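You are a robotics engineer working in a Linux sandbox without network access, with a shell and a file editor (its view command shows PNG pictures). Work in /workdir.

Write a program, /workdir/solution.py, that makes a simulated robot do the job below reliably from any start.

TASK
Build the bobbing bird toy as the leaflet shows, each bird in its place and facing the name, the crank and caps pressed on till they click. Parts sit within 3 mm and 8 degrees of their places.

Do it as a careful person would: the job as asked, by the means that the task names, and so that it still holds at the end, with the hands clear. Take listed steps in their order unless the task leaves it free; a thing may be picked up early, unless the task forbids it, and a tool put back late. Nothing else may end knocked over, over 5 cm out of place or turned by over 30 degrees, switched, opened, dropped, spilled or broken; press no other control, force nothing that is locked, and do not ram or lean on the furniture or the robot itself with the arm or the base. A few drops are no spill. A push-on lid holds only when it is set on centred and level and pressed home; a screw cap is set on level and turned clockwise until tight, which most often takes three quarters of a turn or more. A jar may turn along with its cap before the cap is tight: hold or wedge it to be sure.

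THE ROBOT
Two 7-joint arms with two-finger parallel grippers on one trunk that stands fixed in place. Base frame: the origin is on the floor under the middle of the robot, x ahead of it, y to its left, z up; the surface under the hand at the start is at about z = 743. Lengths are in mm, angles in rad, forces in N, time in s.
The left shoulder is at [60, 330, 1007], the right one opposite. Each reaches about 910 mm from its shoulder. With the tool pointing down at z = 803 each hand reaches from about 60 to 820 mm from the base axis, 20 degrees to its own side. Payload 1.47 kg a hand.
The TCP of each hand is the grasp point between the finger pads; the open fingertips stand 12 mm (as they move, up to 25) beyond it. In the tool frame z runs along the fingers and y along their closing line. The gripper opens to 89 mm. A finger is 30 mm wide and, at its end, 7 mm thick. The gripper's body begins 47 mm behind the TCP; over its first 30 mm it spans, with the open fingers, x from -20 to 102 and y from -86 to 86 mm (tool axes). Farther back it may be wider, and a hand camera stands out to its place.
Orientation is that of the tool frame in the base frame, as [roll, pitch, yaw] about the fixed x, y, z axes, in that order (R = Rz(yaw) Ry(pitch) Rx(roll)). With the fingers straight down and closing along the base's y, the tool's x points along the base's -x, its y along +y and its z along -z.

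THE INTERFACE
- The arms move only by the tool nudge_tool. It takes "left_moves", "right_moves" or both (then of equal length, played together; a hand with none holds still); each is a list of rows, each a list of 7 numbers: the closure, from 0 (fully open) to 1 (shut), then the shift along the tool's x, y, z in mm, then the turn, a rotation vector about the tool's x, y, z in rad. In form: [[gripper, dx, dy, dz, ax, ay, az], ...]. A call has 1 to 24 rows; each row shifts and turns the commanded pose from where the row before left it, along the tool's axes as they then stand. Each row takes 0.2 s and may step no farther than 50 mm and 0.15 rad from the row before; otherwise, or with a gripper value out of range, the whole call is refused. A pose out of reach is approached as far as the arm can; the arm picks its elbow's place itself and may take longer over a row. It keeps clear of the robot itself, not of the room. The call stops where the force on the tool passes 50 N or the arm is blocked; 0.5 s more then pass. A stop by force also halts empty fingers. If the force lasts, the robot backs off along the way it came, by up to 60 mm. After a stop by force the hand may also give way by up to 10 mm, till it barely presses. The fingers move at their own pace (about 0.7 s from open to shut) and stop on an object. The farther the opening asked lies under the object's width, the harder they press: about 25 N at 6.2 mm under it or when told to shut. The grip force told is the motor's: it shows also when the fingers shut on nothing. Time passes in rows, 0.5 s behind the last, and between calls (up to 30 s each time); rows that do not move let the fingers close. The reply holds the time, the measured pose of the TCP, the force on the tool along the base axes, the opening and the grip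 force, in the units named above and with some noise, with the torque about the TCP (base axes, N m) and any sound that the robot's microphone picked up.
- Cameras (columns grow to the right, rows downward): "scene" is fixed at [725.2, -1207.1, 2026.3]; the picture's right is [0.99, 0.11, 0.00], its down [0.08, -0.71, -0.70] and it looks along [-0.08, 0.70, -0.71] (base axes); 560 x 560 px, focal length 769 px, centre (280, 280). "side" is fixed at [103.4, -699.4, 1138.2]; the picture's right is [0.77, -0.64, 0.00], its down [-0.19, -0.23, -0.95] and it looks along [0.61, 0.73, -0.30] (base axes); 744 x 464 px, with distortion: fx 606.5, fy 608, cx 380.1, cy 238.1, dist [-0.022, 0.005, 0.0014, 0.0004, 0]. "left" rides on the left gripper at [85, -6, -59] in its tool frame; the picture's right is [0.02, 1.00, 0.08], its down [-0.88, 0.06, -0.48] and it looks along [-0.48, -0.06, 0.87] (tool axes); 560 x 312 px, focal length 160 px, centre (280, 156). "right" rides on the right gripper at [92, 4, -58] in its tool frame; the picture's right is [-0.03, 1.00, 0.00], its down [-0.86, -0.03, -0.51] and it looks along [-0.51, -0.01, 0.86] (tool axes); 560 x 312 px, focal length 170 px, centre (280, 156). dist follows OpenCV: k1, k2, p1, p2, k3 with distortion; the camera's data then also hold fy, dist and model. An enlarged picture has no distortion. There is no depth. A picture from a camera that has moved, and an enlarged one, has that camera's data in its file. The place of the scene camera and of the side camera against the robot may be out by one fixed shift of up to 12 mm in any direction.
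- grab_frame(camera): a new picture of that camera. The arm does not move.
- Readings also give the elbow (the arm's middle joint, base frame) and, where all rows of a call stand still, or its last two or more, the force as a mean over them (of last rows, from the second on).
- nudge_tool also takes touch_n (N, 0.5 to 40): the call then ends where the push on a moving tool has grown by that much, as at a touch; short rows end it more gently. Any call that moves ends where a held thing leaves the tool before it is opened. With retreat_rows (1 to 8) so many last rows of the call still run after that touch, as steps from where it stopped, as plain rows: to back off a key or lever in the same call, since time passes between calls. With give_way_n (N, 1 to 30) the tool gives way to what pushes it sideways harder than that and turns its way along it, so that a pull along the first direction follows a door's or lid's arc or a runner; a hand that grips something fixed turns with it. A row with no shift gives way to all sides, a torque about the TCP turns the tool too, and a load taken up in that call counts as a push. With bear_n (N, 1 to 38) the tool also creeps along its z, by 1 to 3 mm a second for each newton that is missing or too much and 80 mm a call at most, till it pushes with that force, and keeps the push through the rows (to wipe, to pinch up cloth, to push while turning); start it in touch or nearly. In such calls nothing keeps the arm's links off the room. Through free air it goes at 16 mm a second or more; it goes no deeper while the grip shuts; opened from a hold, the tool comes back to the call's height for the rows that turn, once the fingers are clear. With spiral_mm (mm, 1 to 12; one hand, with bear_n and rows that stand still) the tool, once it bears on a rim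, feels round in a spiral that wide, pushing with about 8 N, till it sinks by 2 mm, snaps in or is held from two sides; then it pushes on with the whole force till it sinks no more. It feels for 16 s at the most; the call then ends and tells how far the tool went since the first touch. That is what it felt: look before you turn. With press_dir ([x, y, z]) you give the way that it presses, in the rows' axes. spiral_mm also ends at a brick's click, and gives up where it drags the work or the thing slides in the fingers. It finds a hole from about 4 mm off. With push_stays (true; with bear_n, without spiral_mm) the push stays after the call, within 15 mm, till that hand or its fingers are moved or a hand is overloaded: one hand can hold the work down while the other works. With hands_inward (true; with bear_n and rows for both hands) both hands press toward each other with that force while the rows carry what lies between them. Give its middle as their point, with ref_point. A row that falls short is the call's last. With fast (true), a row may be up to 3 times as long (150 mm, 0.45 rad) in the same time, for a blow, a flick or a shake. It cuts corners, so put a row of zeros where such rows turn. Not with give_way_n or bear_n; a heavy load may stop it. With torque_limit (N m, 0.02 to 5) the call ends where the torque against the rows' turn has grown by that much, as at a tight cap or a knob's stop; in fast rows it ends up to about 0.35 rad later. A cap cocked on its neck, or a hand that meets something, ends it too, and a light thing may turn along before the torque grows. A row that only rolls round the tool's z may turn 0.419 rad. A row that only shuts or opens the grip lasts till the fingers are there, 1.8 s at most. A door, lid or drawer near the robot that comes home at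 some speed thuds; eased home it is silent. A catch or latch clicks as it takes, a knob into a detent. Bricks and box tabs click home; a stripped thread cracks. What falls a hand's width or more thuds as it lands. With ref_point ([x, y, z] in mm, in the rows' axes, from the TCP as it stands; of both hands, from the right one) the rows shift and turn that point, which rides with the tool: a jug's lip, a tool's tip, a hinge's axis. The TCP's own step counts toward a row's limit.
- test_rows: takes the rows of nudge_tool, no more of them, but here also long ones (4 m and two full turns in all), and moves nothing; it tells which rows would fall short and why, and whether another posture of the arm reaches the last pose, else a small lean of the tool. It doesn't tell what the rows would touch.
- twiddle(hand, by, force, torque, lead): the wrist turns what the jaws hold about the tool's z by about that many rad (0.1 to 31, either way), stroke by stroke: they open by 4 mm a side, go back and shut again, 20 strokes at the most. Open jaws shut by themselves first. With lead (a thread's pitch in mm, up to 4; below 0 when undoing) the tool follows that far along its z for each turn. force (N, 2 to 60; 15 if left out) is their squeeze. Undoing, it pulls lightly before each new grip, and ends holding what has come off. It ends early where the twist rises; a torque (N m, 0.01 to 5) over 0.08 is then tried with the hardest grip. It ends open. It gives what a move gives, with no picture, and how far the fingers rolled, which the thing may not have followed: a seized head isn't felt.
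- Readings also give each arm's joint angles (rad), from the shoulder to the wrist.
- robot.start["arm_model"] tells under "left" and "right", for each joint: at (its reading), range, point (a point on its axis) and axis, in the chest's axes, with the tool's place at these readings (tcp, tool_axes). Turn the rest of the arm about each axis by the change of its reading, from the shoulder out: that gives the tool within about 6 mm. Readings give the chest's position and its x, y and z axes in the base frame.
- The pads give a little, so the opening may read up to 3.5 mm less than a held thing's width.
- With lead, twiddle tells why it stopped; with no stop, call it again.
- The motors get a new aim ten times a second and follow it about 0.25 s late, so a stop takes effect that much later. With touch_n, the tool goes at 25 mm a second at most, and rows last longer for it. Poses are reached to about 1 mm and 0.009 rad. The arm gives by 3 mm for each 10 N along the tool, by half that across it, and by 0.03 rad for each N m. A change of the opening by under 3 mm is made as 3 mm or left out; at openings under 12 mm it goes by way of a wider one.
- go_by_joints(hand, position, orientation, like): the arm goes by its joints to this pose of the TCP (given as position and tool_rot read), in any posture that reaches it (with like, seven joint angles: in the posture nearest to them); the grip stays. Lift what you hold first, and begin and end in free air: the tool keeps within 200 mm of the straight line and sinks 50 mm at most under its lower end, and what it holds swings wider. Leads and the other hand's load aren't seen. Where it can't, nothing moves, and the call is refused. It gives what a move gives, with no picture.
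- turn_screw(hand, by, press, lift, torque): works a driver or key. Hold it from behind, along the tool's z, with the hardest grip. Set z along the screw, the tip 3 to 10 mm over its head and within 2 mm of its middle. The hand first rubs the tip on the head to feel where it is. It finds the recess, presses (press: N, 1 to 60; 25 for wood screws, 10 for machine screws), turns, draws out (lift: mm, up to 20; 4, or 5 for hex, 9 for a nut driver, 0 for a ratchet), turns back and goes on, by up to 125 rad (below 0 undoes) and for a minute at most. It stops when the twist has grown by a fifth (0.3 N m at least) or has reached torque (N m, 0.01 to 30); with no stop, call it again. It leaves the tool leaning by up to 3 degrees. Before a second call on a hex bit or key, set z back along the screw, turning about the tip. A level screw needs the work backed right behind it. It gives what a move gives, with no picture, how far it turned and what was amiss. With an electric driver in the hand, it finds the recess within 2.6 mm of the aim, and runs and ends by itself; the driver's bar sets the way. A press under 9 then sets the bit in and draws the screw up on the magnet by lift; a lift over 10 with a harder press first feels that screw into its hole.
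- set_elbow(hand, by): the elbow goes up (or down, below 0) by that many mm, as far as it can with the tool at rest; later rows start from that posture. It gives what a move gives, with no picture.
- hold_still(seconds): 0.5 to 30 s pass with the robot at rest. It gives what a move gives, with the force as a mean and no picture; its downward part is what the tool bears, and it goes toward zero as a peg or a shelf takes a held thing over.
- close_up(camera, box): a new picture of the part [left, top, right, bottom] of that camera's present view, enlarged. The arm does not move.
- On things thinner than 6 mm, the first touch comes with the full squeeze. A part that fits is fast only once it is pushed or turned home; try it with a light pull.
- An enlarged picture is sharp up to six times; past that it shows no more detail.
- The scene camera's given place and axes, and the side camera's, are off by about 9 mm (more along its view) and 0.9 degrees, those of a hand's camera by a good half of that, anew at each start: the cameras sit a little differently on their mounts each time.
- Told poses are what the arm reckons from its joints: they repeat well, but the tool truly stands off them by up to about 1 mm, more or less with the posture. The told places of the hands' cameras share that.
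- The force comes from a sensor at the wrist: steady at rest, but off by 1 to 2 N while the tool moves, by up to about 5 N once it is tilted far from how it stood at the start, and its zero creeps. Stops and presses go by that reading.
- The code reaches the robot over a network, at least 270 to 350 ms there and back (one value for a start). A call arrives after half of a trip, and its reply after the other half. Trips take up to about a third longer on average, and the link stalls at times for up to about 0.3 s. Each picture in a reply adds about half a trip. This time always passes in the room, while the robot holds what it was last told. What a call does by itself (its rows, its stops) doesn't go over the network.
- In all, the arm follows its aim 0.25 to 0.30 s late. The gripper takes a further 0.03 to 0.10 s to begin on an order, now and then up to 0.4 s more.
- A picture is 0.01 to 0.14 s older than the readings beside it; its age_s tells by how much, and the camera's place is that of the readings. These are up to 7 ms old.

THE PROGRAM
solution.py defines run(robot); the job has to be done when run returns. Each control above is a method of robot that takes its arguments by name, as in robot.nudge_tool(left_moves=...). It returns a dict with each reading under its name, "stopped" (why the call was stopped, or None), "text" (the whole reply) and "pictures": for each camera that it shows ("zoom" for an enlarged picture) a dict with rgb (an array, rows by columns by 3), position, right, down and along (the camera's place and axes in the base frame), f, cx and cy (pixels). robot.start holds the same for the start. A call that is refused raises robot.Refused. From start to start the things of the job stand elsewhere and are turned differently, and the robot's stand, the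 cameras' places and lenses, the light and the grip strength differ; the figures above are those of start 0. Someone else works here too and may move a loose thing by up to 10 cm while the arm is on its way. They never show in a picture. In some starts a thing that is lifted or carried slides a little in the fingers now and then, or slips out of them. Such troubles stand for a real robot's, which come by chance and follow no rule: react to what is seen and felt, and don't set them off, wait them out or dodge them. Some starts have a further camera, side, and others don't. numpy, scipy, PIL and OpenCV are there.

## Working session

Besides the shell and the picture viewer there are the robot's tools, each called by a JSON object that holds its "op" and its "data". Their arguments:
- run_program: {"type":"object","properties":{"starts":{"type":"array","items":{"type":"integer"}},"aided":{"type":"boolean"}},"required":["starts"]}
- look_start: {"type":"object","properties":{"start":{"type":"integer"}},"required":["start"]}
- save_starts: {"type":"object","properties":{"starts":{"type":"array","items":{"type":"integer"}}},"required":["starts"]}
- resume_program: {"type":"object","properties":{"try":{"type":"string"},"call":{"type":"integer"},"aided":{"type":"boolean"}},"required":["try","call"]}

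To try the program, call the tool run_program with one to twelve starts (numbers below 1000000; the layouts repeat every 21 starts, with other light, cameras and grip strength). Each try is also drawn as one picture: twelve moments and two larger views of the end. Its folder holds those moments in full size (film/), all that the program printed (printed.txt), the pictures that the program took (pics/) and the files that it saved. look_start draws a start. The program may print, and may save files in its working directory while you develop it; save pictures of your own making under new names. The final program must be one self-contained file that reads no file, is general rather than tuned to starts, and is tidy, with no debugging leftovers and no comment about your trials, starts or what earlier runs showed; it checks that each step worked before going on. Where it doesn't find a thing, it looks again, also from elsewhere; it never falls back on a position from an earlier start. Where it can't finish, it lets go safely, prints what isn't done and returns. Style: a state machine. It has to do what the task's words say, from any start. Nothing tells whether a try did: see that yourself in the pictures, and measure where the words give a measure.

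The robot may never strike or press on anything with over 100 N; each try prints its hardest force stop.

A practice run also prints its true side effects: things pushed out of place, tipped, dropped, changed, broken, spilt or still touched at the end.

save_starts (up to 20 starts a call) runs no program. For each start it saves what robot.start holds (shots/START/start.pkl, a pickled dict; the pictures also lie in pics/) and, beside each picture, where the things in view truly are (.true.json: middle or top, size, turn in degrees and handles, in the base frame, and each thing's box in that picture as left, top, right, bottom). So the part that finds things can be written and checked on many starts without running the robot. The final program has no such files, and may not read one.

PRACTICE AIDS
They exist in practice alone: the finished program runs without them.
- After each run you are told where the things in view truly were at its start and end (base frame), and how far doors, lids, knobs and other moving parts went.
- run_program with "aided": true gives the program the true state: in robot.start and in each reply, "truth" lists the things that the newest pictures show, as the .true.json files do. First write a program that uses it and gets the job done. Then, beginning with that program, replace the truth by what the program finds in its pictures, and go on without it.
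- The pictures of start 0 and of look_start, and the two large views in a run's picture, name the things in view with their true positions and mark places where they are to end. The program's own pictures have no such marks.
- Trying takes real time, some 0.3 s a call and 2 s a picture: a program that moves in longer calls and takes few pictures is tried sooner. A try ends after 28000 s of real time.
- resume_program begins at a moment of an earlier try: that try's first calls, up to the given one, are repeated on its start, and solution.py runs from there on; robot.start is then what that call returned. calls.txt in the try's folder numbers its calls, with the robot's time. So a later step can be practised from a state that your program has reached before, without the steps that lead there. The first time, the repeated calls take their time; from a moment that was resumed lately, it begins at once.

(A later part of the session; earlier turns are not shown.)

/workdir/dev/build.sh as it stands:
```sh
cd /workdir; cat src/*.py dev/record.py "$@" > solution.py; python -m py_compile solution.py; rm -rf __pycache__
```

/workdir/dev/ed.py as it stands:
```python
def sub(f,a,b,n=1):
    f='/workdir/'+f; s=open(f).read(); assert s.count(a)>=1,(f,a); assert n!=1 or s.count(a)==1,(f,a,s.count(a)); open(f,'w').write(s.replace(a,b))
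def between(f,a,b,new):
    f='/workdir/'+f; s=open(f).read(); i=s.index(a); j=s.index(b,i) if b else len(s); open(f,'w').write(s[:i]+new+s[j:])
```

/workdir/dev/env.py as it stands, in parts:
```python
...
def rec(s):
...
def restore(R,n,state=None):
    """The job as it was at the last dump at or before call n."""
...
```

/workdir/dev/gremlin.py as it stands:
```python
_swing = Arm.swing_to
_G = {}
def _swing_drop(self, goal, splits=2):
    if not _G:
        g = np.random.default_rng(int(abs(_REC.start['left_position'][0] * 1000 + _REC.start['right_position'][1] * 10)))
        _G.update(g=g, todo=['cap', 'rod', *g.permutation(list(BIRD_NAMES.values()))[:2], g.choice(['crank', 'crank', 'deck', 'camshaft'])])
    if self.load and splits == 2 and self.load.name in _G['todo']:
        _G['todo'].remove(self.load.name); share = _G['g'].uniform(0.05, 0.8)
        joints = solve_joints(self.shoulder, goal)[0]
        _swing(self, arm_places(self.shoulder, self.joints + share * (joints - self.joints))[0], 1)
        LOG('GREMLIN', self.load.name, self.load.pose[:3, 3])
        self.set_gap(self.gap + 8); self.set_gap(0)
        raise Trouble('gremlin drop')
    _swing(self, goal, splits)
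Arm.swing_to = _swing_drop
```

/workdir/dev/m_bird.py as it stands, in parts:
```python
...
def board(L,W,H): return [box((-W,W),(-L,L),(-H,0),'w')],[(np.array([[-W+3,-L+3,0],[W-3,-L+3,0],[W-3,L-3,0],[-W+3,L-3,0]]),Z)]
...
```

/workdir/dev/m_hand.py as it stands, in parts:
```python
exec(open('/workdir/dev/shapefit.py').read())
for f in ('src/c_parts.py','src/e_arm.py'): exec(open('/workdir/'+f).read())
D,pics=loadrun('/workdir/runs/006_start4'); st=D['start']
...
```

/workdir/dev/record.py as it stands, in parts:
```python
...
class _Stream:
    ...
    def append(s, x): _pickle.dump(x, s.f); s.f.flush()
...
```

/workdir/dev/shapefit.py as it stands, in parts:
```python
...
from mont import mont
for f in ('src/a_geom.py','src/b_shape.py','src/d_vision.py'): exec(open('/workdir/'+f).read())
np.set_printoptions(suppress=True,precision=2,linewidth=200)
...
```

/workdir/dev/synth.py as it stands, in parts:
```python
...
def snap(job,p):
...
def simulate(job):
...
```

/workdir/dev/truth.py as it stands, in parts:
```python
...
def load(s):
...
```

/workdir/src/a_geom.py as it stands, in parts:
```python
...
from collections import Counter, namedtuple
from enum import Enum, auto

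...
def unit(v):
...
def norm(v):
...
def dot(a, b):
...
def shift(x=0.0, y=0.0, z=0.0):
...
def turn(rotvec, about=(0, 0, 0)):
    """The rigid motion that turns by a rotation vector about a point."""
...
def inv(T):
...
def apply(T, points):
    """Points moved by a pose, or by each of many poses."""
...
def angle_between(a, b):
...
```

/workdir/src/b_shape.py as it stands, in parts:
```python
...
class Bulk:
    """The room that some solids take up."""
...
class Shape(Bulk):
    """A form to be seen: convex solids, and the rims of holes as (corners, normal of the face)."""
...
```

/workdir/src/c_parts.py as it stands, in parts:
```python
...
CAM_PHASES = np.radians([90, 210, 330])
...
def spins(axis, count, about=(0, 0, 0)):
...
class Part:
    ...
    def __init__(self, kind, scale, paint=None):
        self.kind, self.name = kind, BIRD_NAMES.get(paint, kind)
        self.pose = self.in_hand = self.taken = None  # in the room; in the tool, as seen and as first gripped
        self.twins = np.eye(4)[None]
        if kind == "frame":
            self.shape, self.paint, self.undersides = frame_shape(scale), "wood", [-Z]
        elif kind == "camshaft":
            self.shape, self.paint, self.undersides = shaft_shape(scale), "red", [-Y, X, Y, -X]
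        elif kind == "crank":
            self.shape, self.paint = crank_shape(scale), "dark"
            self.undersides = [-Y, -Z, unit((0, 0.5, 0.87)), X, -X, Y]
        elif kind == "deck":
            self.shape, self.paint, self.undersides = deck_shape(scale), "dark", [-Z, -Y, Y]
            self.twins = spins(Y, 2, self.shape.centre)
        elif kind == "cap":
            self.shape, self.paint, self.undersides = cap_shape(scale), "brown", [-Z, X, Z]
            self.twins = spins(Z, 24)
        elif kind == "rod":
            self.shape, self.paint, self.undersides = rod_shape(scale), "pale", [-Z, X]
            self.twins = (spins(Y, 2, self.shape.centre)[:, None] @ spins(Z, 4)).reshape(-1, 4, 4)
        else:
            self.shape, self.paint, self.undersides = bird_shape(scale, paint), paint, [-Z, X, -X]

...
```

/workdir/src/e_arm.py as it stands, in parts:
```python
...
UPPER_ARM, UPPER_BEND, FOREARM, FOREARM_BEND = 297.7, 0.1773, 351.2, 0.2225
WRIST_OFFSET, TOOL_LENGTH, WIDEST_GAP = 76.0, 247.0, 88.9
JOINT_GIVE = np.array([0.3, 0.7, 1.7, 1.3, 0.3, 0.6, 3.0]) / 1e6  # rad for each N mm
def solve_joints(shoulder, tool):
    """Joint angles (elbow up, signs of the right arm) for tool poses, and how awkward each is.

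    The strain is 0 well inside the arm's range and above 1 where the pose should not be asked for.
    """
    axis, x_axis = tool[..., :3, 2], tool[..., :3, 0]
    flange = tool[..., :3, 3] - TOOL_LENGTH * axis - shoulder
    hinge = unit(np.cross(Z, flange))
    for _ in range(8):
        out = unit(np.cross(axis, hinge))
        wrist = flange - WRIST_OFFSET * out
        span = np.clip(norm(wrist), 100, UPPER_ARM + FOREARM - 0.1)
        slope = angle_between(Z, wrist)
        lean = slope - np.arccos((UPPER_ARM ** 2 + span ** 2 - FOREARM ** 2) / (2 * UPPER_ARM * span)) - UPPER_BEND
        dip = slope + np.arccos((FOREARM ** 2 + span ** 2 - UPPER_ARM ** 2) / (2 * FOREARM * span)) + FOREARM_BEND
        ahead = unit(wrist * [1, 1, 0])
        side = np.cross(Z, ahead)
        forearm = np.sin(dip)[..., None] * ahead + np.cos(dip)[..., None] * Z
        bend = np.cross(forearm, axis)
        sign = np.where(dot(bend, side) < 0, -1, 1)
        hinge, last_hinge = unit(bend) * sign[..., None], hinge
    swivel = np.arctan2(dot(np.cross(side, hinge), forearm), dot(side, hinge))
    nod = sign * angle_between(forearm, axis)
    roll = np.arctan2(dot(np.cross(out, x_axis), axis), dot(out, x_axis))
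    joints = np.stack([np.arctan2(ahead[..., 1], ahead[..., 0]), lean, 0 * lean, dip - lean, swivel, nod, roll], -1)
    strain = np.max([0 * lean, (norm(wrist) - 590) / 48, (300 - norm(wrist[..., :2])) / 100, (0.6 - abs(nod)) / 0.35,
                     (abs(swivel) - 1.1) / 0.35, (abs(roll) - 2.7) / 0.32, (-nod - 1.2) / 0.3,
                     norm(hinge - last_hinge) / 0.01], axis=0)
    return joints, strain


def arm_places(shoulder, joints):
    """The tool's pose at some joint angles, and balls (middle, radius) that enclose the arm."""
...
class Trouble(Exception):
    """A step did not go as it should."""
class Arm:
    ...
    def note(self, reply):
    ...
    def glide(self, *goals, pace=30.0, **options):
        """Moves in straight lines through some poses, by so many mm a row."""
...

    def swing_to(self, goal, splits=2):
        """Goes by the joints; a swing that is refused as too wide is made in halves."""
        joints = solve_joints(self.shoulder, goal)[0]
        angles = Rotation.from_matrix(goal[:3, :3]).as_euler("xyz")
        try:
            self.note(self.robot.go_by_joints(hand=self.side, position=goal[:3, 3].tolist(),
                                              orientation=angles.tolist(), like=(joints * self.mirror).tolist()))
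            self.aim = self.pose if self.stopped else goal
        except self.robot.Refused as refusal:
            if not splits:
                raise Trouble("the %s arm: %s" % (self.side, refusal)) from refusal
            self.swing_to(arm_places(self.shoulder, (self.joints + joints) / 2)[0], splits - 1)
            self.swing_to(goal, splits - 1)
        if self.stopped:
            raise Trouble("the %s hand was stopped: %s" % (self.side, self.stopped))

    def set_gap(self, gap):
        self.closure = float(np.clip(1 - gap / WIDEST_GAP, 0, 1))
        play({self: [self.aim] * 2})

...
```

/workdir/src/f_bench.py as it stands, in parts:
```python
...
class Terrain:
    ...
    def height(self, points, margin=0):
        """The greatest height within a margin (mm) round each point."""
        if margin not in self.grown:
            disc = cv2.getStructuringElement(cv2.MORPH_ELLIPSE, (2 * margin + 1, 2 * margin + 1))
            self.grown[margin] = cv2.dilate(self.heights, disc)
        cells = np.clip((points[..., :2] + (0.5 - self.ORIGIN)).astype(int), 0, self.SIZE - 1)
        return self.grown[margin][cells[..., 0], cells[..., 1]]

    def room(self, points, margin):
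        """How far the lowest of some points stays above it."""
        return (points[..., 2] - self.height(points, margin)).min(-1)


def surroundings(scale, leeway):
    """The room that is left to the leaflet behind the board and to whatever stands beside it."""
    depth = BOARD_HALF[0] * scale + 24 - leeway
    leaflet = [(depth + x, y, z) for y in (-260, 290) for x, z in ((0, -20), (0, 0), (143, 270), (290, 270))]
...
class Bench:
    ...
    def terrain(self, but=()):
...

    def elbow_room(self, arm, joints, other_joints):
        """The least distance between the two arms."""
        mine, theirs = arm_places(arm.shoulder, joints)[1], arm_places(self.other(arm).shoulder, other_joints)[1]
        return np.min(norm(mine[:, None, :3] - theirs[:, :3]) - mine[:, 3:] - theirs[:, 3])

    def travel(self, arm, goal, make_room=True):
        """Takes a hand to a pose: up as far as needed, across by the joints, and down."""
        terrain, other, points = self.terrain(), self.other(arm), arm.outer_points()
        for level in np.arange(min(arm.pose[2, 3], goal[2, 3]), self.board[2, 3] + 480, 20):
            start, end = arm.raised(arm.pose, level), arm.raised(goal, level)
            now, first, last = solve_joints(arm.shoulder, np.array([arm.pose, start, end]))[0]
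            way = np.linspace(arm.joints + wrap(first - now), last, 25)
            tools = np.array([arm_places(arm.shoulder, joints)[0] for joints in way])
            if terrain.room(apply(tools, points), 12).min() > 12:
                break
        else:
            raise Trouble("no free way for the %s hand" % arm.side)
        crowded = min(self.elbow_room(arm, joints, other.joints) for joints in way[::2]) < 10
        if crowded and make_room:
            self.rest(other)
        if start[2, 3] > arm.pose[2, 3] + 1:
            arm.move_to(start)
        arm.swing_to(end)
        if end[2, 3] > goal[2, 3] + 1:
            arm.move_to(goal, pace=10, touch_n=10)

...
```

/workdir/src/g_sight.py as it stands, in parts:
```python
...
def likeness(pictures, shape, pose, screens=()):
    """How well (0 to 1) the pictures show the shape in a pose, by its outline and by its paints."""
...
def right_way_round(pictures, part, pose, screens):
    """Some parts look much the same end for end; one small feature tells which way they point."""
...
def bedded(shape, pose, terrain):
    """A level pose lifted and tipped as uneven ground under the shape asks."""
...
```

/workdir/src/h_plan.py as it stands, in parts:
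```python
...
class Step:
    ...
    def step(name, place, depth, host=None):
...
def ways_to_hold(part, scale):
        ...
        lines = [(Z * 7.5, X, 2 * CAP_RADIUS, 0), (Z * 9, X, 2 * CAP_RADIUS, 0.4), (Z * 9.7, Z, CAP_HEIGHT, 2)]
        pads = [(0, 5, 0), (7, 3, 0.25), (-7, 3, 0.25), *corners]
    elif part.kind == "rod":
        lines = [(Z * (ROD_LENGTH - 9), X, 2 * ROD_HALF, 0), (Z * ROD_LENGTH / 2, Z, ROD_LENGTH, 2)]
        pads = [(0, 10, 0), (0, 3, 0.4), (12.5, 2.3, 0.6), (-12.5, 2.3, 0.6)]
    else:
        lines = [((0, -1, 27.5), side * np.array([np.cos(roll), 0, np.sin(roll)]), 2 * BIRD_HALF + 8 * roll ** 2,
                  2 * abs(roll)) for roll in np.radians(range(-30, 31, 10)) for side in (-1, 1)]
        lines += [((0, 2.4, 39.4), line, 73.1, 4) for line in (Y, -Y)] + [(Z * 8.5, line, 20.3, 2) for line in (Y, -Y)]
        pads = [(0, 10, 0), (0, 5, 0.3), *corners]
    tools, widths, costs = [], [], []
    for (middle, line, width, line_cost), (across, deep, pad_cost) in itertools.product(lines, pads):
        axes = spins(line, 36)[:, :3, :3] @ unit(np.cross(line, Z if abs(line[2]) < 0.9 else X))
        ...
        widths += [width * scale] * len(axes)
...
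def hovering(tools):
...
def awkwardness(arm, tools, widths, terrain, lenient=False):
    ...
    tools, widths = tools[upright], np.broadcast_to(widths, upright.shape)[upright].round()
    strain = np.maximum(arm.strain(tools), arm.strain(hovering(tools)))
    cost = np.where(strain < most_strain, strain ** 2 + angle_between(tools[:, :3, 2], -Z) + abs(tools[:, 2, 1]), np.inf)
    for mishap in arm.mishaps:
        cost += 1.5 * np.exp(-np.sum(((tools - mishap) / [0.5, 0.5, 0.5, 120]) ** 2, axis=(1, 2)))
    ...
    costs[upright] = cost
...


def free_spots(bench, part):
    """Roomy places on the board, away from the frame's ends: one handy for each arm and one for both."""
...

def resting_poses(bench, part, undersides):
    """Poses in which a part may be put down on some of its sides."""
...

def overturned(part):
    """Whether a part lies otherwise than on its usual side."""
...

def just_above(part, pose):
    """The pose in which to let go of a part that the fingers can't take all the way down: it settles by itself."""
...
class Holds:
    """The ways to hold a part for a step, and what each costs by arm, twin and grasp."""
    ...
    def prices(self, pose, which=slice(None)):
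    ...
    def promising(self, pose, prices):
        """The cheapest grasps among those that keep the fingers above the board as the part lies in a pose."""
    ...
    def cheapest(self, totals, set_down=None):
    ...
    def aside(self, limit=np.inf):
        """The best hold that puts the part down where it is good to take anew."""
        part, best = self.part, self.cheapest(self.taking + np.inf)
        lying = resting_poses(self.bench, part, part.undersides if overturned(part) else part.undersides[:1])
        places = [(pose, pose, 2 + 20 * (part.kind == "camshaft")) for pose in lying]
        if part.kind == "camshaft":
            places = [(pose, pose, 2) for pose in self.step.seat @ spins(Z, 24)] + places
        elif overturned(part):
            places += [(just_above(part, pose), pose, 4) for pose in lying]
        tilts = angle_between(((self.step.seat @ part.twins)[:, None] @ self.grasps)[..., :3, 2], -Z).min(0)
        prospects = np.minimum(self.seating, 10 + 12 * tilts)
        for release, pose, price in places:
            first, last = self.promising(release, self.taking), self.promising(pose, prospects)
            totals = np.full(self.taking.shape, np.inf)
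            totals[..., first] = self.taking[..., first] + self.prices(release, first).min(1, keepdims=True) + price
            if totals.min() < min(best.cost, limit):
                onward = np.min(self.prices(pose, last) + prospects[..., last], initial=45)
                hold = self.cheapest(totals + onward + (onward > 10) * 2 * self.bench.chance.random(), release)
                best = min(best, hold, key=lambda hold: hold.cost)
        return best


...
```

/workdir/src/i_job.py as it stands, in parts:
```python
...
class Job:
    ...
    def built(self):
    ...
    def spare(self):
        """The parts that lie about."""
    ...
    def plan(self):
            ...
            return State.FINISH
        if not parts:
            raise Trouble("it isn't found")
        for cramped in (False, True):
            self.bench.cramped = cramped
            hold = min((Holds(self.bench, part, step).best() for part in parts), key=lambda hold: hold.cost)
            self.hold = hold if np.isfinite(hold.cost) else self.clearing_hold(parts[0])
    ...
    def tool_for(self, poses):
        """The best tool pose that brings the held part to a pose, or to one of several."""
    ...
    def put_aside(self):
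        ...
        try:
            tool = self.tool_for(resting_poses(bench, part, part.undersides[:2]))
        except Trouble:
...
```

View /tmp/x/m.png

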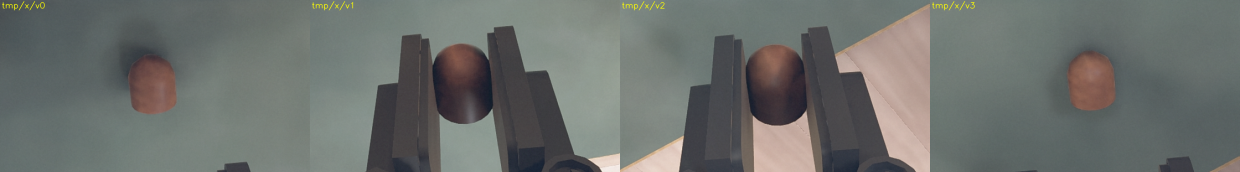

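```bash
cd /workdir && sed -n 232,240p runs/015_start40/calls.txt | cut -c1-200; ls runs/015_start40 | grep -v '^s[0-9]' ; ls runs/015_start40/film; cat > /tmp/t5.py <<'E'
exec(open('/workdir/dev/env.py').read())
rows=pickle.load(open('/tmp/x/gbj.pkl','rb'))
out=[]
for r in rows:
    sh=np.array([60,330 if r[2]=='left' else -330,1007.]); js=np.linspace(r[3],r[4],21)
    T=np.array([arm_places(sh,j)[0] for j in js]); P=T[:,:3,3]; a,b=P[0],P[-1]
    t=np.clip((P-a)@(b-a)/max((b-a)@(b-a),1),0,1); dseg=norm(P-a-t[:,None]*(b-a)).max(); dfrac=norm(P-np.linspace(a,b,21)).max()
    sink=min(a[2],b[2])-P[:,2].min(); tilt=angle_between(T[:,:3,2],-Z)
    out.append((bool(r[7]),dseg,dfrac,sink,norm(b-a),P[:,2].min(),np.degrees(tilt.max()-max(tilt[0],tilt[-1])),r[3][5]*r[4][5]<0))
out=np.array(out,float); ok=out[:,0]==0
print('ok percentiles',np.percentile(out[ok,1:7],[50,90,99,100],axis=0))
seen=set()
for r,o in zip(rows,out):
    k=(r[0],tuple(r[3].round(1)),tuple(r[4].round(1)))
    if (o[0] or o[1]>120 or o[3]>20 or o[7]) and k not in seen: seen.add(k); print('REF' if o[0] else 'ok ',r[0][4:],r[1],o[1:].round())
E
python /tmp/t5.py | sed 's/  */ /g; s/\[ /[/g' | awk '/^REF/{print; next} /^ok s/{n++; if(n<60)print; next} {print} END{print n}'
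```

```text
232 461.3 s nudge_tool
233 461.6 s close_up
234 468.1 s go_by_joints
235 469.8 s nudge_tool
236 474.0 s go_by_joints
237 474.4 s close_up
238 476.0 s nudge_tool
239 477.1 s nudge_tool
240 479.6 s nudge_tool
calls.pkl
calls.txt
film
film.png
log.txt
pics
printed.txt
rec.pkl
solution.py
00_0s.png
01_26s.png
02_67s.png
03_116s.png
04_149s.png
05_210s.png
06_262s.png
07_362s.png
08_451s.png
09_575s.png
10_797s.png
11_865s.png
ok percentiles [[17.47 21.21 0. 185.37 941.46 0. ]
 [59.8 64.65 5.49 391.05 1014.15 0. ]
 [114.42 116.54 22.2 484.89 1052.08 0. ]
 [220.11 231.85 71.22 692.32 1060.22 1.65]]
ok start28 13 [26. 27. 22. 95. 951. 0. 0.]
ok start28 38 [31. 31. 21. 105. 953. 0. 0.]
ok start28 64 [35. 36. 21. 181. 960. 0. 0.]
ok start28 334 [71. 83. 64. 158. 911. 0. 0.]
REF start28 471 [8. 8. 0. 170. 889. 0. 0.]
ok start28 508 [26. 27. 25. 250. 966. 0. 0.]
REF start31 295 [34. 44. 25. 397. 913. 0. 0.]
REF start31 296 [10. 10. 0. 173. 913. 0. 0.]
REF start31 299 [10. 14. 0. 230. 914. 0. 0.]
ok start31 329 [123. 131. 0. 591. 861. 0. 0.]
ok start31 355 [72. 74. 23. 471. 836. 0. 0.]
ok start0 161 [33. 35. 25. 193. 958. 0. 0.]
ok start0 262 [23. 26. 21. 146. 996. 0. 0.]
ok start0 382 [117. 117. 0. 420. 853. 0. 1.]
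ok start0 389 [101. 104. 55. 81. 857. 0. 1.]
REF start0 434 [27. 37. 22. 349. 904. 0. 0.]
REF start0 435 [7. 8. 0. 151. 904. 0. 0.]
REF start0 438 [8. 12. 0. 202. 904. 0. 0.]
REF start0 517 [95. 101. 0. 506. 970. 0. 0.]
REF start0 518 [26. 26. 0. 301. 970. 0. 0.]
ok start0 550 [133. 146. 0. 607. 886. 0. 0.]
REF start1 271 [55. 72. 0. 396. 897. 0. 0.]
REF start1 314 [52. 61. 0. 402. 899. 0. 0.]
ok start12 38 [29. 29. 23. 110. 948. 0. 0.]
REF start12 97 [94. 102. 0. 501. 973. 0. 0.]
REF start12 99 [29. 30. 0. 306. 973. 0. 0.]
ok start14 196 [25. 32. 22. 209. 942. 0. 0.]
REF start14 277 [79. 95. 0. 383. 846. 0. 0.]
REF start14 293 [68. 84. 0. 361. 895. 0. 0.]
REF start14 307 [85. 104. 0. 381. 846. 0. 0.]
REF start14 323 [29. 98. 0. 274. 857. 1. 1.]
REF start14 325 [28. 35. 0. 235. 857. 1. 1.]
ok start14 326 [11. 14. 0. 95. 878. 0. 1.]
REF start14 327 [37. 45. 0. 143. 857. 4. 0.]
REF start14 330 [35. 35. 0. 165. 848. 3. 1.]
ok start14 331 [19. 20. 0. 85. 896. 1. 1.]
ok start14 337 [130. 130. 0. 223. 846. 0. 1.]
ok start23 115 [28. 28. 22. 208. 974. 0. 0.]
REF start23 220 [46. 61. 0. 341. 907. 0. 0.]
ok start26 182 [128. 136. 0. 532. 852. 0. 0.]
REF start24 358 [11. 12. 0. 233. 861. 0. 0.]
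ok start27 252 [134. 140. 0. 606. 869. 0. 0.]
ok start29 40 [31. 35. 28. 94. 947. 0. 0.]
ok start33 145 [25. 25. 21. 137. 986. 0. 0.]
ok start32 79 [26. 31. 24. 117. 970. 0. 0.]
ok start33 13 [26. 27. 20. 103. 956. 0. 0.]
ok start33 402 [78. 80. 23. 8. 837. 0. 1.]
REF start33 409 [103. 104. 19. 309. 901. 0. 1.]
REF start33 410 [25. 25. 1. 175. 904. 0. 1.]
REF start33 411 [16. 17. 0. 95. 905. 0. 0.]
REF start33 428 [172. 172. 0. 331. 862. 4. 1.]
REF start33 429 [36. 41. 0. 248. 1009. 2. 1.]
ok start33 431 [14. 14. 0. 112. 1009. 0. 1.]
ok start34 264 [63. 76. 59. 129. 870. 0. 0.]
ok start34 406 [21. 22. 21. 185. 998. 0. 0.]
REF start34 418 [18. 20. 0. 169. 849. 0. 0.]
ok start34 464 [23. 24. 20. 122. 1004. 0. 0.]
ok start36 223 [34. 43. 32. 58. 985. 0. 0.]
ok start36 272 [220. 232. 0. 618. 846. 0. 1.]
ok start36 279 [131. 167. 47. 340. 859. 0. 1.]
ok start36 313 [25. 31. 21. 236. 1001. 0. 0.]
ok start36 377 [38. 38. 30. 13. 814. 0. 0.]
ok start36 384 [71. 93. 71. 323. 913. 0. 0.]
ok start36 445 [62. 62. 49. 272. 897. 0. 0.]
ok start36 482 [167. 177. 11. 168. 834. 0. 1.]
REF start36 489 [125. 134. 56. 99. 850. 0. 1.]
ok start36 490 [20. 34. 0. 158. 850. 0. 1.]
ok start38 11 [37. 38. 28. 134. 933. 0. 0.]
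ok start38 536 [128. 129. 20. 19. 829. 0. 1.]
REF start38 543 [85. 103. 0. 370. 933. 0. 1.]
REF start38 544 [32. 36. 0. 259. 933. 0. 0.]
ok start38 547 [17. 20. 0. 148. 957. 0. 1.]
ok start39 308 [114. 116. 31. 23. 842. 0. 1.]
REF start39 316 [71. 79. 19. 247. 935. 0. 1.]
REF start39 317 [23. 27. 9. 96. 900. 0. 1.]
REF start39 318 [4. 6. 0. 66. 905. 0. 0.]
REF start39 321 [83. 129. 0. 164. 1004. 0. 1.]
REF start39 322 [29. 47. 0. 131. 1004. 1. 1.]
REF start39 323 [8. 12. 0. 105. 1004. 0. 0.]
REF start39 343 [8. 12. 0. 104. 1006. 0. 0.]
REF start39 361 [183. 193. 13. 94. 914. 0. 1.]
REF start39 362 [61. 78. 0. 271. 994. 2. 1.]
ok start39 364 [21. 24. 0. 104. 994. 0. 1.]
ok start40 128 [168. 194. 70. 120. 825. 0. 1.]
ok start40 156 [191. 207. 32. 298. 886. 0. 1.]
ok start40 236 [193. 204. 0. 599. 841. 0. 1.]
ok start40 241 [181. 193. 0. 585. 894. 0. 1.]
ok start40 300 [187. 198. 0. 602. 841. 0. 1.]
ok start40 304 [177. 189. 0. 586. 902. 0. 1.]
ok start40 397 [150. 174. 0. 692. 841. 0. 0.]
ok start40 402 [179. 206. 0. 656. 890. 0. 0.]
REF start40 447 [164. 184. 0. 673. 841. 0. 0.]
REF start40 449 [55. 58. 0. 455. 841. 0. 0.]
REF start40 451 [15. 16. 0. 252. 841. 0. 0.]
51
```

```bash
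cd /workdir && cp -r src /tmp/x/src_015 && cat > /tmp/e1.py <<'E'
exec(open('/workdir/dev/ed.py').read())
f='src/e_arm.py'
sub(f,'''        bend = np.cross(forearm, axis)
        sign = np.where(dot(bend, side) < 0, -1, 1)
        hinge, last_hinge = unit(bend) * sign[..., None], hinge
''','''        hinge, last_hinge = unit(np.cross(forearm, axis)), hinge
''')
sub(f,"    nod = sign * angle_between(forearm, axis)","    nod = angle_between(forearm, axis)")
sub(f,'''(0.6 - abs(nod)) / 0.35,
                     (abs(swivel) - 1.1) / 0.35, (abs(roll) - 2.7) / 0.32, (-nod - 1.2) / 0.3,
                     norm(hinge - last_hinge) / 0.01], axis=0)
    return joints, strain
''','''(0.6 - nod) / 0.35,
                     (abs(swivel) - 1.1) / SW, (abs(roll) - 2.7) / 0.32, norm(hinge - last_hinge) / 0.01], axis=0)
    return joints, strain, shoulder + np.stack([flange, wrist, wrist - 100 * forearm], -2)
''')
sub(f,'''"""Joint angles (elbow up, signs of the right arm) for tool poses, and how awkward each is.
''','''"""For tool poses: the joint angles (elbow up, signs of the right arm), the strain and points in the wrist.
''')
sub(f,"WRIST_OFFSET, TOOL_LENGTH, WIDEST_GAP = 76.0, 247.0, 88.9","WRIST_OFFSET, WRIST_RADIUS, TOOL_LENGTH, WIDEST_GAP = 76.0, 65, 247.0, 88.9\nSW = float(__import__('os').environ.get('SW', 0.35))")
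between(f,"    def swing_to(","    def set_gap(",'''    def swing_to(self, goal, joints=None, splits=2):
        """Goes by the joints. A wide or refused swing is made in halves, and at last the tool is led along it."""
        joints = solve_joints(self.shoulder, goal)[0] if joints is None else joints
        way = np.array([arm_places(self.shoulder, between)[0] for between in np.linspace(self.joints, joints, 9)])
        first, middle, last = way[::4, :3, 3]
        made = False
        if norm(middle - (first + last) / 2) < 110 and middle[2] > min(first[2], last[2]) - 35:
            angles = Rotation.from_matrix(goal[:3, :3]).as_euler("xyz")
            with suppress(self.robot.Refused):
                self.note(self.robot.go_by_joints(hand=self.side, position=goal[:3, 3].tolist(),
                                                  orientation=angles.tolist(), like=(joints * self.mirror).tolist()))
                self.aim, made = self.pose if self.stopped else goal, True
        if not made and splits:
            self.swing_to(way[4], (self.joints + joints) / 2, splits - 1)
            self.swing_to(goal, joints, splits - 1)
        elif not made:
            self.glide(*way[1:-1], goal)
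        if self.stopped:
            raise Trouble("the %s hand was stopped: %s" % (self.side, self.stopped))

''')
sub('src/a_geom.py',"from enum import","from contextlib import suppress\nfrom enum import")
f='src/f_bench.py'
sub(f,'''            disc = cv2.getStructuringElement(cv2.MORPH_ELLIPSE, (2 * margin + 1, 2 * margin + 1))
            self.grown[margin] = cv2.dilate(self.heights, disc)
''','''            form = cv2.MORPH_ELLIPSE if margin < 20 else cv2.MORPH_RECT
            self.grown[margin] = cv2.dilate(self.heights, cv2.getStructuringElement(form, (2 * margin + 1,) * 2))
''')
sub(f,'''            tools = np.array([arm_places(arm.shoulder, joints)[0] for joints in way])
            if terrain.room(apply(tools, points), 12).min() > 12:
                break
''','''            tools, balls = map(np.array, zip(*(arm_places(arm.shoulder, joints) for joints in way)))
            if terrain.room(apply(tools, points), 12).min() > 12 and terrain.clears(balls[:, 1, :3], WRIST_RADIUS - 10):
                break
''')
sub(f,'''        return (points[..., 2] - self.height(points, margin)).min(-1)
''','''        return (points[..., 2] - self.height(points, margin)).min(-1)

    def clears(self, points, radius):
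        """Whether balls round all of some points stay above it."""
        return self.room(points, radius) > radius
''')
f='src/h_plan.py'
sub(f,'''    strain = np.maximum(arm.strain(tools), arm.strain(hovering(tools)))
    cost = np.where(strain < most_strain, strain ** 2 + angle_between(tools[:, :3, 2], -Z) + abs(tools[:, 2, 1]), np.inf)
''','''    _, strain, wrists = solve_joints(arm.shoulder, tools)
    strain = np.maximum(strain, arm.strain(hovering(tools)))
    cost = strain ** 2 + angle_between(tools[:, :3, 2], -Z) + abs(tools[:, 2, 1])
    cost[(strain > most_strain) | ~terrain.clears(wrists, WRIST_RADIUS)] = np.inf
''')
between(f,"def resting_poses(","def overturned(",'''def resting_poses(bench, part, sides):
    """Poses in which a part may be put down on one of its first so many undersides, and the rank of that side."""
    poses = [part.lying(underside) for underside in part.undersides[:sides]]
    poses = [(rank, pose) for rank, some in enumerate(poses) for pose in some[::len(some) // (48 // sides + 1) + 1]]
    return [(rank, shift(*spot) @ pose) for spot in free_spots(bench, part) for rank, pose in poses]


''')
between(f,"def overturned(","def just_above(",'''def underside_rank(part):
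    """Which of its undersides a part lies on; 0 is the usual one."""
    return np.min((part.pose @ part.twins)[:, 2, :3] @ np.transpose(part.undersides), axis=0).argmin()


''')
between(f,"        part, best = self.part, self.cheapest(self.taking + np.inf)","        return best\n",'''        part, best = self.part, self.cheapest(self.taking + np.inf)
        present = 0 if part.kind == "camshaft" else underside_rank(part)
        lying = resting_poses(self.bench, part, present + 1)
        places = [(pose, pose, rank, 2 + 20 * (part.kind == "camshaft")) for rank, pose in lying]
        if part.kind == "camshaft":
            places = [(pose, pose, 0, 2) for pose in self.step.seat @ spins(Z, 24)] + places
        places += [(just_above(part, pose), pose, rank, 4) for rank, pose in lying if rank < present]
        tilts = angle_between(((self.step.seat @ part.twins)[:, None] @ self.grasps)[..., :3, 2], -Z).min(0)
        for release, pose, rank, price in places:
            prospects = np.minimum(self.seating, 10 + 6 * rank + 12 * tilts * (part.kind == "camshaft"))
            first, last = self.promising(release, self.taking), self.promising(pose, prospects)
            totals = np.full(self.taking.shape, np.inf)
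            totals[..., first] = self.taking[..., first] + self.prices(release, first).min(1, keepdims=True) + price
            if totals.min() < min(best.cost, limit):
                onward = np.min(self.prices(pose, last) + prospects[..., last], initial=45)
                hold = self.cheapest(totals + onward + (onward > 10) * 2 * self.bench.chance.random(), release)
                best = min(best, hold, key=lambda hold: hold.cost)
''')
sub('src/i_job.py',"self.tool_for(resting_poses(bench, part, part.undersides[:2]))","self.tool_for(np.array([pose for _, pose in resting_poses(bench, part, 2)]))")
sub('dev/gremlin.py',"def _swing_drop(self, goal, splits=2):","def _swing_drop(self, goal, joints=None, splits=2):")
sub('dev/gremlin.py',"[0], 1)\n","[0], None, 1)\n")
sub('dev/gremlin.py',"    _swing(self, goal, splits)","    _swing(self, goal, joints, splits)")
E
python /tmp/e1.py && sh dev/build.sh && (export OMP_NUM_THREADS=1; (SW=0.35 timeout 550 python dev/synth.py 130 160 0.5 0.5 > /tmp/x/sA.txt 2>&1 &) ; SW=1.0 timeout 550 python dev/synth.py 130 160 0.5 0.5 > /tmp/x/sB.txt 2>&1); cut -c1-330 /tmp/x/sA.txt; echo; cut -c1-330 /tmp/x/sB.txt
```

```text
130 [630. -26.] ok cam *cra cra dec *cap cap *capv cap rod rod rod SLIDE[ 0. -40.]0 red gre whi 41s
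131 [650. -29.] ok cam cra dec *cap cap *cap *capv *cap cap rod rod *rod rod gre whi *red red 44s
132 [668. 110.] ok *cam *cam *cam cam *cra cra *dec/v~ dec cap SLIDE[-40. 0.]-0 *cap cap rod rod rod red gre whi 47s
133 [635.  19.] ok *cam *cam *cam cam cra dec *cap cap *cap cap rod rod rod red whi gre 48s
134 [651.  47.] ok *cam *cam *cam cam cra dec cap *capv cap rod rod rod whi *gre gre *red~ red 38s
135 [681.  58.] ok cam cra dec cap *capv *capv cap rod rod rod gre *whi whi red 31s
136 [614. -31.] ok cam *cra cra *dec/v dec cap cap rod rod rod whi red gre 17s
137 [641.   6.] ok *cam cam cra dec cap *cap cap rod rod rod *whi whi red SLIDE[0. 0.]-23 *gre gre 37s
138 [652. 115.] ok cam cra dec cap *cap cap rod rod rod *gre gre whi red 31s
139 [616. -44.] ok *cam cam *cra cra dec cap *cap cap rod rod *red rod red whi *gre gre 41s
140 [665. -15.] BAD *cam cam *cra *cra *cra *cra *cra *cra *cra *cra *cra *cra *cra *cra *cra *cra *cra *cra FAIL(crank at [ 585. -151.] b[ -90. -130.] up[ 0. -0.5 -0.9] take 0.0 seat 0.2) dec *capv cap *capv *cap cap rod rod rod *whi whi *gre gre red 107s
141 [604.  40.] ok cam cra dec *cap cap *capv *cap cap rod rod rod *gre *red red *whi whi gre 54s

130 [630. -26.] ok cam *cra cra dec *cap cap *capv cap rod rod rod SLIDE[ 0. -40.]0 red gre whi 41s
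131 [650. -29.] ok cam cra dec *cap cap *cap *capv cap rod rod *rod rod gre whi *red red 41s
132 [668. 110.] ok *cam *cam *cam cam *cra cra *dec/v~ dec cap SLIDE[-40. 0.]-0 *cap cap rod rod rod red gre whi 48s
133 [635.  19.] ok *cam *cam *cam cam cra dec *cap cap *cap cap rod rod rod red whi gre 50s
134 [651.  47.] ok *cam *cam *cam cam cra dec cap *capv cap rod rod rod whi *gre gre red~ 37s
135 [681.  58.] ok cam cra dec cap *capv *capv cap rod rod rod gre *whi whi red 33s
136 [614. -31.] ok cam *cra cra *dec/v dec cap cap rod rod rod whi red gre 17s
137 [641.   6.] ok *cam cam cra dec cap *cap cap rod rod rod *whi whi red SLIDE[0. 0.]-23 *gre gre 33s
138 [652. 115.] ok cam cra dec cap *cap cap rod rod rod *gre gre whi red 31s
139 [616. -44.] ok *cam cam *cra cra dec cap *cap cap rod rod *red rod red whi *gre gre 42s
140 [665. -15.] BAD *cam cam *cra *cra *cra *cra *cra *cra *cra *cra *cra *cra *cra *cra *cra *cra *cra *cra FAIL(crank at [ 561. -103.] b[-110. -80.] up[ 0. -0.5 -0.9] take 0.0 seat 0.2) dec *capv cap *capv cap rod rod rod *whi whi *gre gre red 104s
141 [604.  40.] ok cam cra dec *cap cap *capv *cap cap rod rod rod *gre *red red *whi whi gre 55s
```

```bash
cd /workdir && cat > /tmp/e1.py <<'E'
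exec(open('/workdir/dev/ed.py').read())
sub('src/e_arm.py',"\nSW = float(__import__('os').environ.get('SW', 0.35))","")
sub('src/e_arm.py',"/ SW,","/ 0.35,")
sub('src/c_parts.py',"[-Y, -Z, unit((0, 0.5, 0.87)), X, -X, Y]","[-Y, -Z, X, -X, Y, unit((0, 0.5, 0.87))]")
E
python /tmp/e1.py; cat > /tmp/t6.py <<'E'
import sys; sys.argv=['x']
__name__='m'; exec(open('/workdir/dev/synth.py').read())
os.environ['V']='1'
for run,n in (('015_start32',158),('015_start37',99)):
    R=rec(run); job=restore(R,n,'PLAN'); job.steps=job.steps[:2]; print(simulate(job))
E
timeout 550 python /tmp/t6.py
```

```text
crank left 37.6 [-0. -0. -1.] [527.65  36.14 773.76] [ 0. -1.  0.]
crank left 6.1 [-0.35 -0.35 -0.87] [540.04   6.17 754.32] [0. 0. 1.]
crank left 2.1 [-0.45 -0.45 -0.77] [636.94 -31.57 798.7 ] [-0.  1. -0.]
(True, ' *cra *cra cra')
crank right 37.6 [-0.5  -0.04 -0.87] [ 555.27 -238.31  763.61] [ 0. -1.  0.]
crank right 29.9 [-0.35  0.35 -0.87] [ 559.48 -248.49  763.61] [-1.  0.  0.]
crank left 6.3 [ 0.5   0.   -0.87] [ 515.24 -105.98  743.74] [0. 0. 1.]
crank right 2.1 [ 0.43 -0.75 -0.5 ] [617.2  -45.07 789.07] [-0.  1.  0.]
(True, ' *cra *cra *cra cra')
```

```bash
cd /workdir && cat > /tmp/e1.py <<'E'
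exec(open('/workdir/dev/ed.py').read())
between('src/g_sight.py',"def right_way_round(","def bedded(",'''def right_way_round(pictures, part, pose, screens):
    """Some parts look much the same when they are turned; one small feature tells which way they point."""
    shape = part.shape
    if part.kind == "camshaft":
        turns, feature = spins(apply(turn(Z * CAM_PHASES[1]), X), 2), shape.solids[1:2]
    elif part.kind == "frame":
        turns, feature = spins(Z, 2), [solid for solid in shape.solids if solid.paint == "pale"]
    elif part.kind == "crank" and abs(pose[2, 2]) < 0.3:
        turns, feature = spins(Z, 24), shape.solids[1:]
    elif part.kind == "deck":
        return max(pose @ spins(Z, 2), key=lambda way: likeness(pictures, shape, way, screens))
    else:
        return pose
    rest = Bulk([solid for solid in shape.solids if solid not in feature])
    feature = Shape(feature, step=1.0)
    return max(pose @ turns, key=lambda way: likeness(pictures, feature, way, [*screens, (rest, way)]))


''')
E
python /tmp/e1.py; cat > /tmp/t6.py <<'E'
import sys; sys.argv=['x']
__name__='m'; exec(open('/workdir/dev/synth.py').read())
R=rec('015_start38')
for n in (438,450,462,474,486,497,517):
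    job=restore(R,n,'PLAN'); b=job.bench; st=job.steps[-1]; p=[p for p in job.spare() if p.name==st.name][0]
    H=Holds(b,p,st,[job.frame,*job.built()]); H2=Holds(b,p,st)
    print(n,apply(inv(b.board)@p.pose,p.shape.centre),p.pose[2,:3],'low',(apply(p.pose,p.shape.corners)[:,2].min()-b.board[2,3]).round(1),'take',H.taking.min().round(1),np.isfinite(H.taking).sum(),np.unique(H.widths[np.isfinite(H.taking).any((0,1))].round()),H2.taking.min().round(1))
job=restore(R,438,'PLAN'); job.seed=0; snap(job,[p for p in job.spare()][0])
E
timeout 550 python /tmp/t6.py; python dev/mont.py /tmp/x/m.png 3 0.5 /tmp/x/fail0.png runs/015_start38/s450_*.jpg
```

```text
438 [ -0.04 -94.2    9.27] [-0.98 -0.17  0.07] low -1.9 take inf 0 [] inf
450 [  0.   -94.36  10.05] [-0.98 -0.17  0.08] low -1.2 take inf 0 [] inf
462 [  0.07 -94.38   9.73] [-0.98 -0.18  0.06] low -1.7 take inf 0 [] inf
474 [  0.28 -94.42   9.39] [-0.98 -0.18  0.06] low -1.9 take inf 0 [] inf
486 [  0.03 -94.47  10.25] [-0.99 -0.16  0.06] low -0.9 take 2.6 2 [71.] inf
497 [  0.03 -94.47  10.25] [-0.99 -0.16  0.06] low -0.9 take 2.6 2 [71.] 2.6
517 [ -1.54 -89.66   9.47] [-1.   -0.08  0.05] low -1.5 take 2.3 20 [71.] 2.4
```

View /tmp/x/m.png

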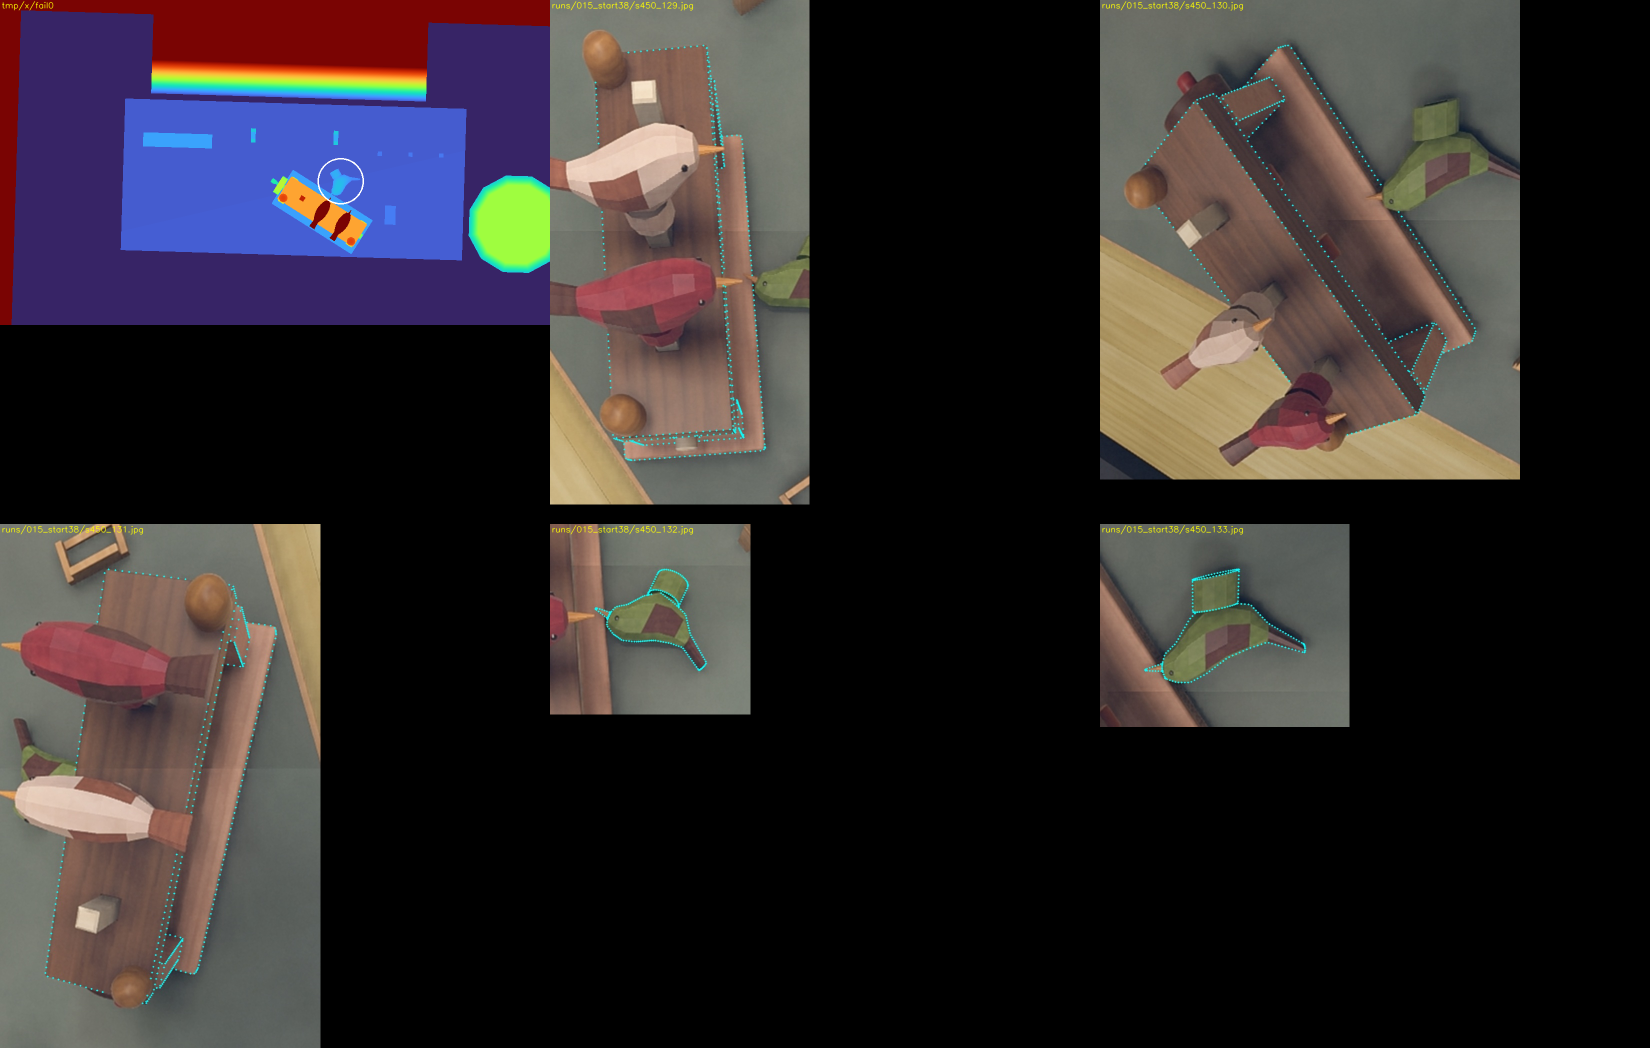

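```bash
cd /workdir && cat > /tmp/e1.py <<'E'
exec(open('/workdir/dev/ed.py').read())
sub('src/h_plan.py','''        lines += [((0, 2.4, 39.4), line, 73.1, 4) for line in (Y, -Y)] + [(Z * 8.5, line, 20.3, 2) for line in (Y, -Y)]
''','''        lines += [(Z * z, line, 20.3, cost) for z, cost in ((8.5, 2), (5, 3)) for line in round_about if abs(line[1]) > 0.9]
        lines += [((0, -11, 24.5), line, 49, 3) for line in (Z, -Z)] + [((0, 2.4, 39.4), line, 73.1, 4) for line in (Y, -Y)]
''')
sub('src/i_job.py','''        if not parts:
            raise Trouble("it isn't found")
''','''        if not parts:
            raise Trouble("it isn't found")
        for part in parts:
            part.pose = self.bench.grounded(part)
''')
sub('src/f_bench.py','''    def elbow_room(''','''    def grounded(self, part):
        """A part's pose, lifted by as much as it seems to be sunk into the board or the table."""
        corners = apply(part.pose, part.shape.corners)
        return shift(0, 0, max(self.floor.height(corners).min() - corners[:, 2].min(), 0)) @ part.pose

    def elbow_room(''')
E
python /tmp/e1.py; sed -i 's/    H=Holds(b,p,st,\[job/    p.pose=b.grounded(p); H=Holds(b,p,st,[job/' /tmp/t6.py; cat >> /tmp/t6.py <<'E'
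os.environ['V']='1'; print(simulate(job))
E
timeout 550 python /tmp/t6.py; sh dev/build.sh dev/gremlin.py
```

```text
438 [ -0.04 -94.2   11.17] [-0.98 -0.17  0.07] low -0.0 take 1.6 75 [20. 48. 71.] 2.1
450 [  0.   -94.36  11.2 ] [-0.98 -0.17  0.08] low -0.0 take 1.7 73 [20. 48. 71.] 2.1
462 [  0.07 -94.38  11.39] [-0.98 -0.18  0.06] low -0.0 take 1.6 73 [20. 48. 71.] 2.2
474 [  0.28 -94.42  11.26] [-0.98 -0.18  0.06] low -0.0 take 1.6 73 [20. 48. 71.] 2.2
486 [  0.03 -94.47  11.16] [-0.99 -0.16  0.06] low -0.0 take 1.6 75 [20. 48. 71.] 2.1
497 [  0.03 -94.47  11.16] [-0.99 -0.16  0.06] low -0.0 take 1.6 75 [20. 48. 71.] 1.6
517 [ -1.54 -89.66  10.94] [-1.   -0.08  0.05] low -0.0 take 1.8 90 [20. 48. 71.] 1.8
green bird right 12.2 [-0.14  0.12 -0.98] [576.3   85.08 765.51] [-1.  0.  0.]
green bird right 6.3 [ 0.75 -0.43 -0.5 ] [601.07 -54.53 857.62] [-0. -0.  1.]
(True, ' *gre gre')
```

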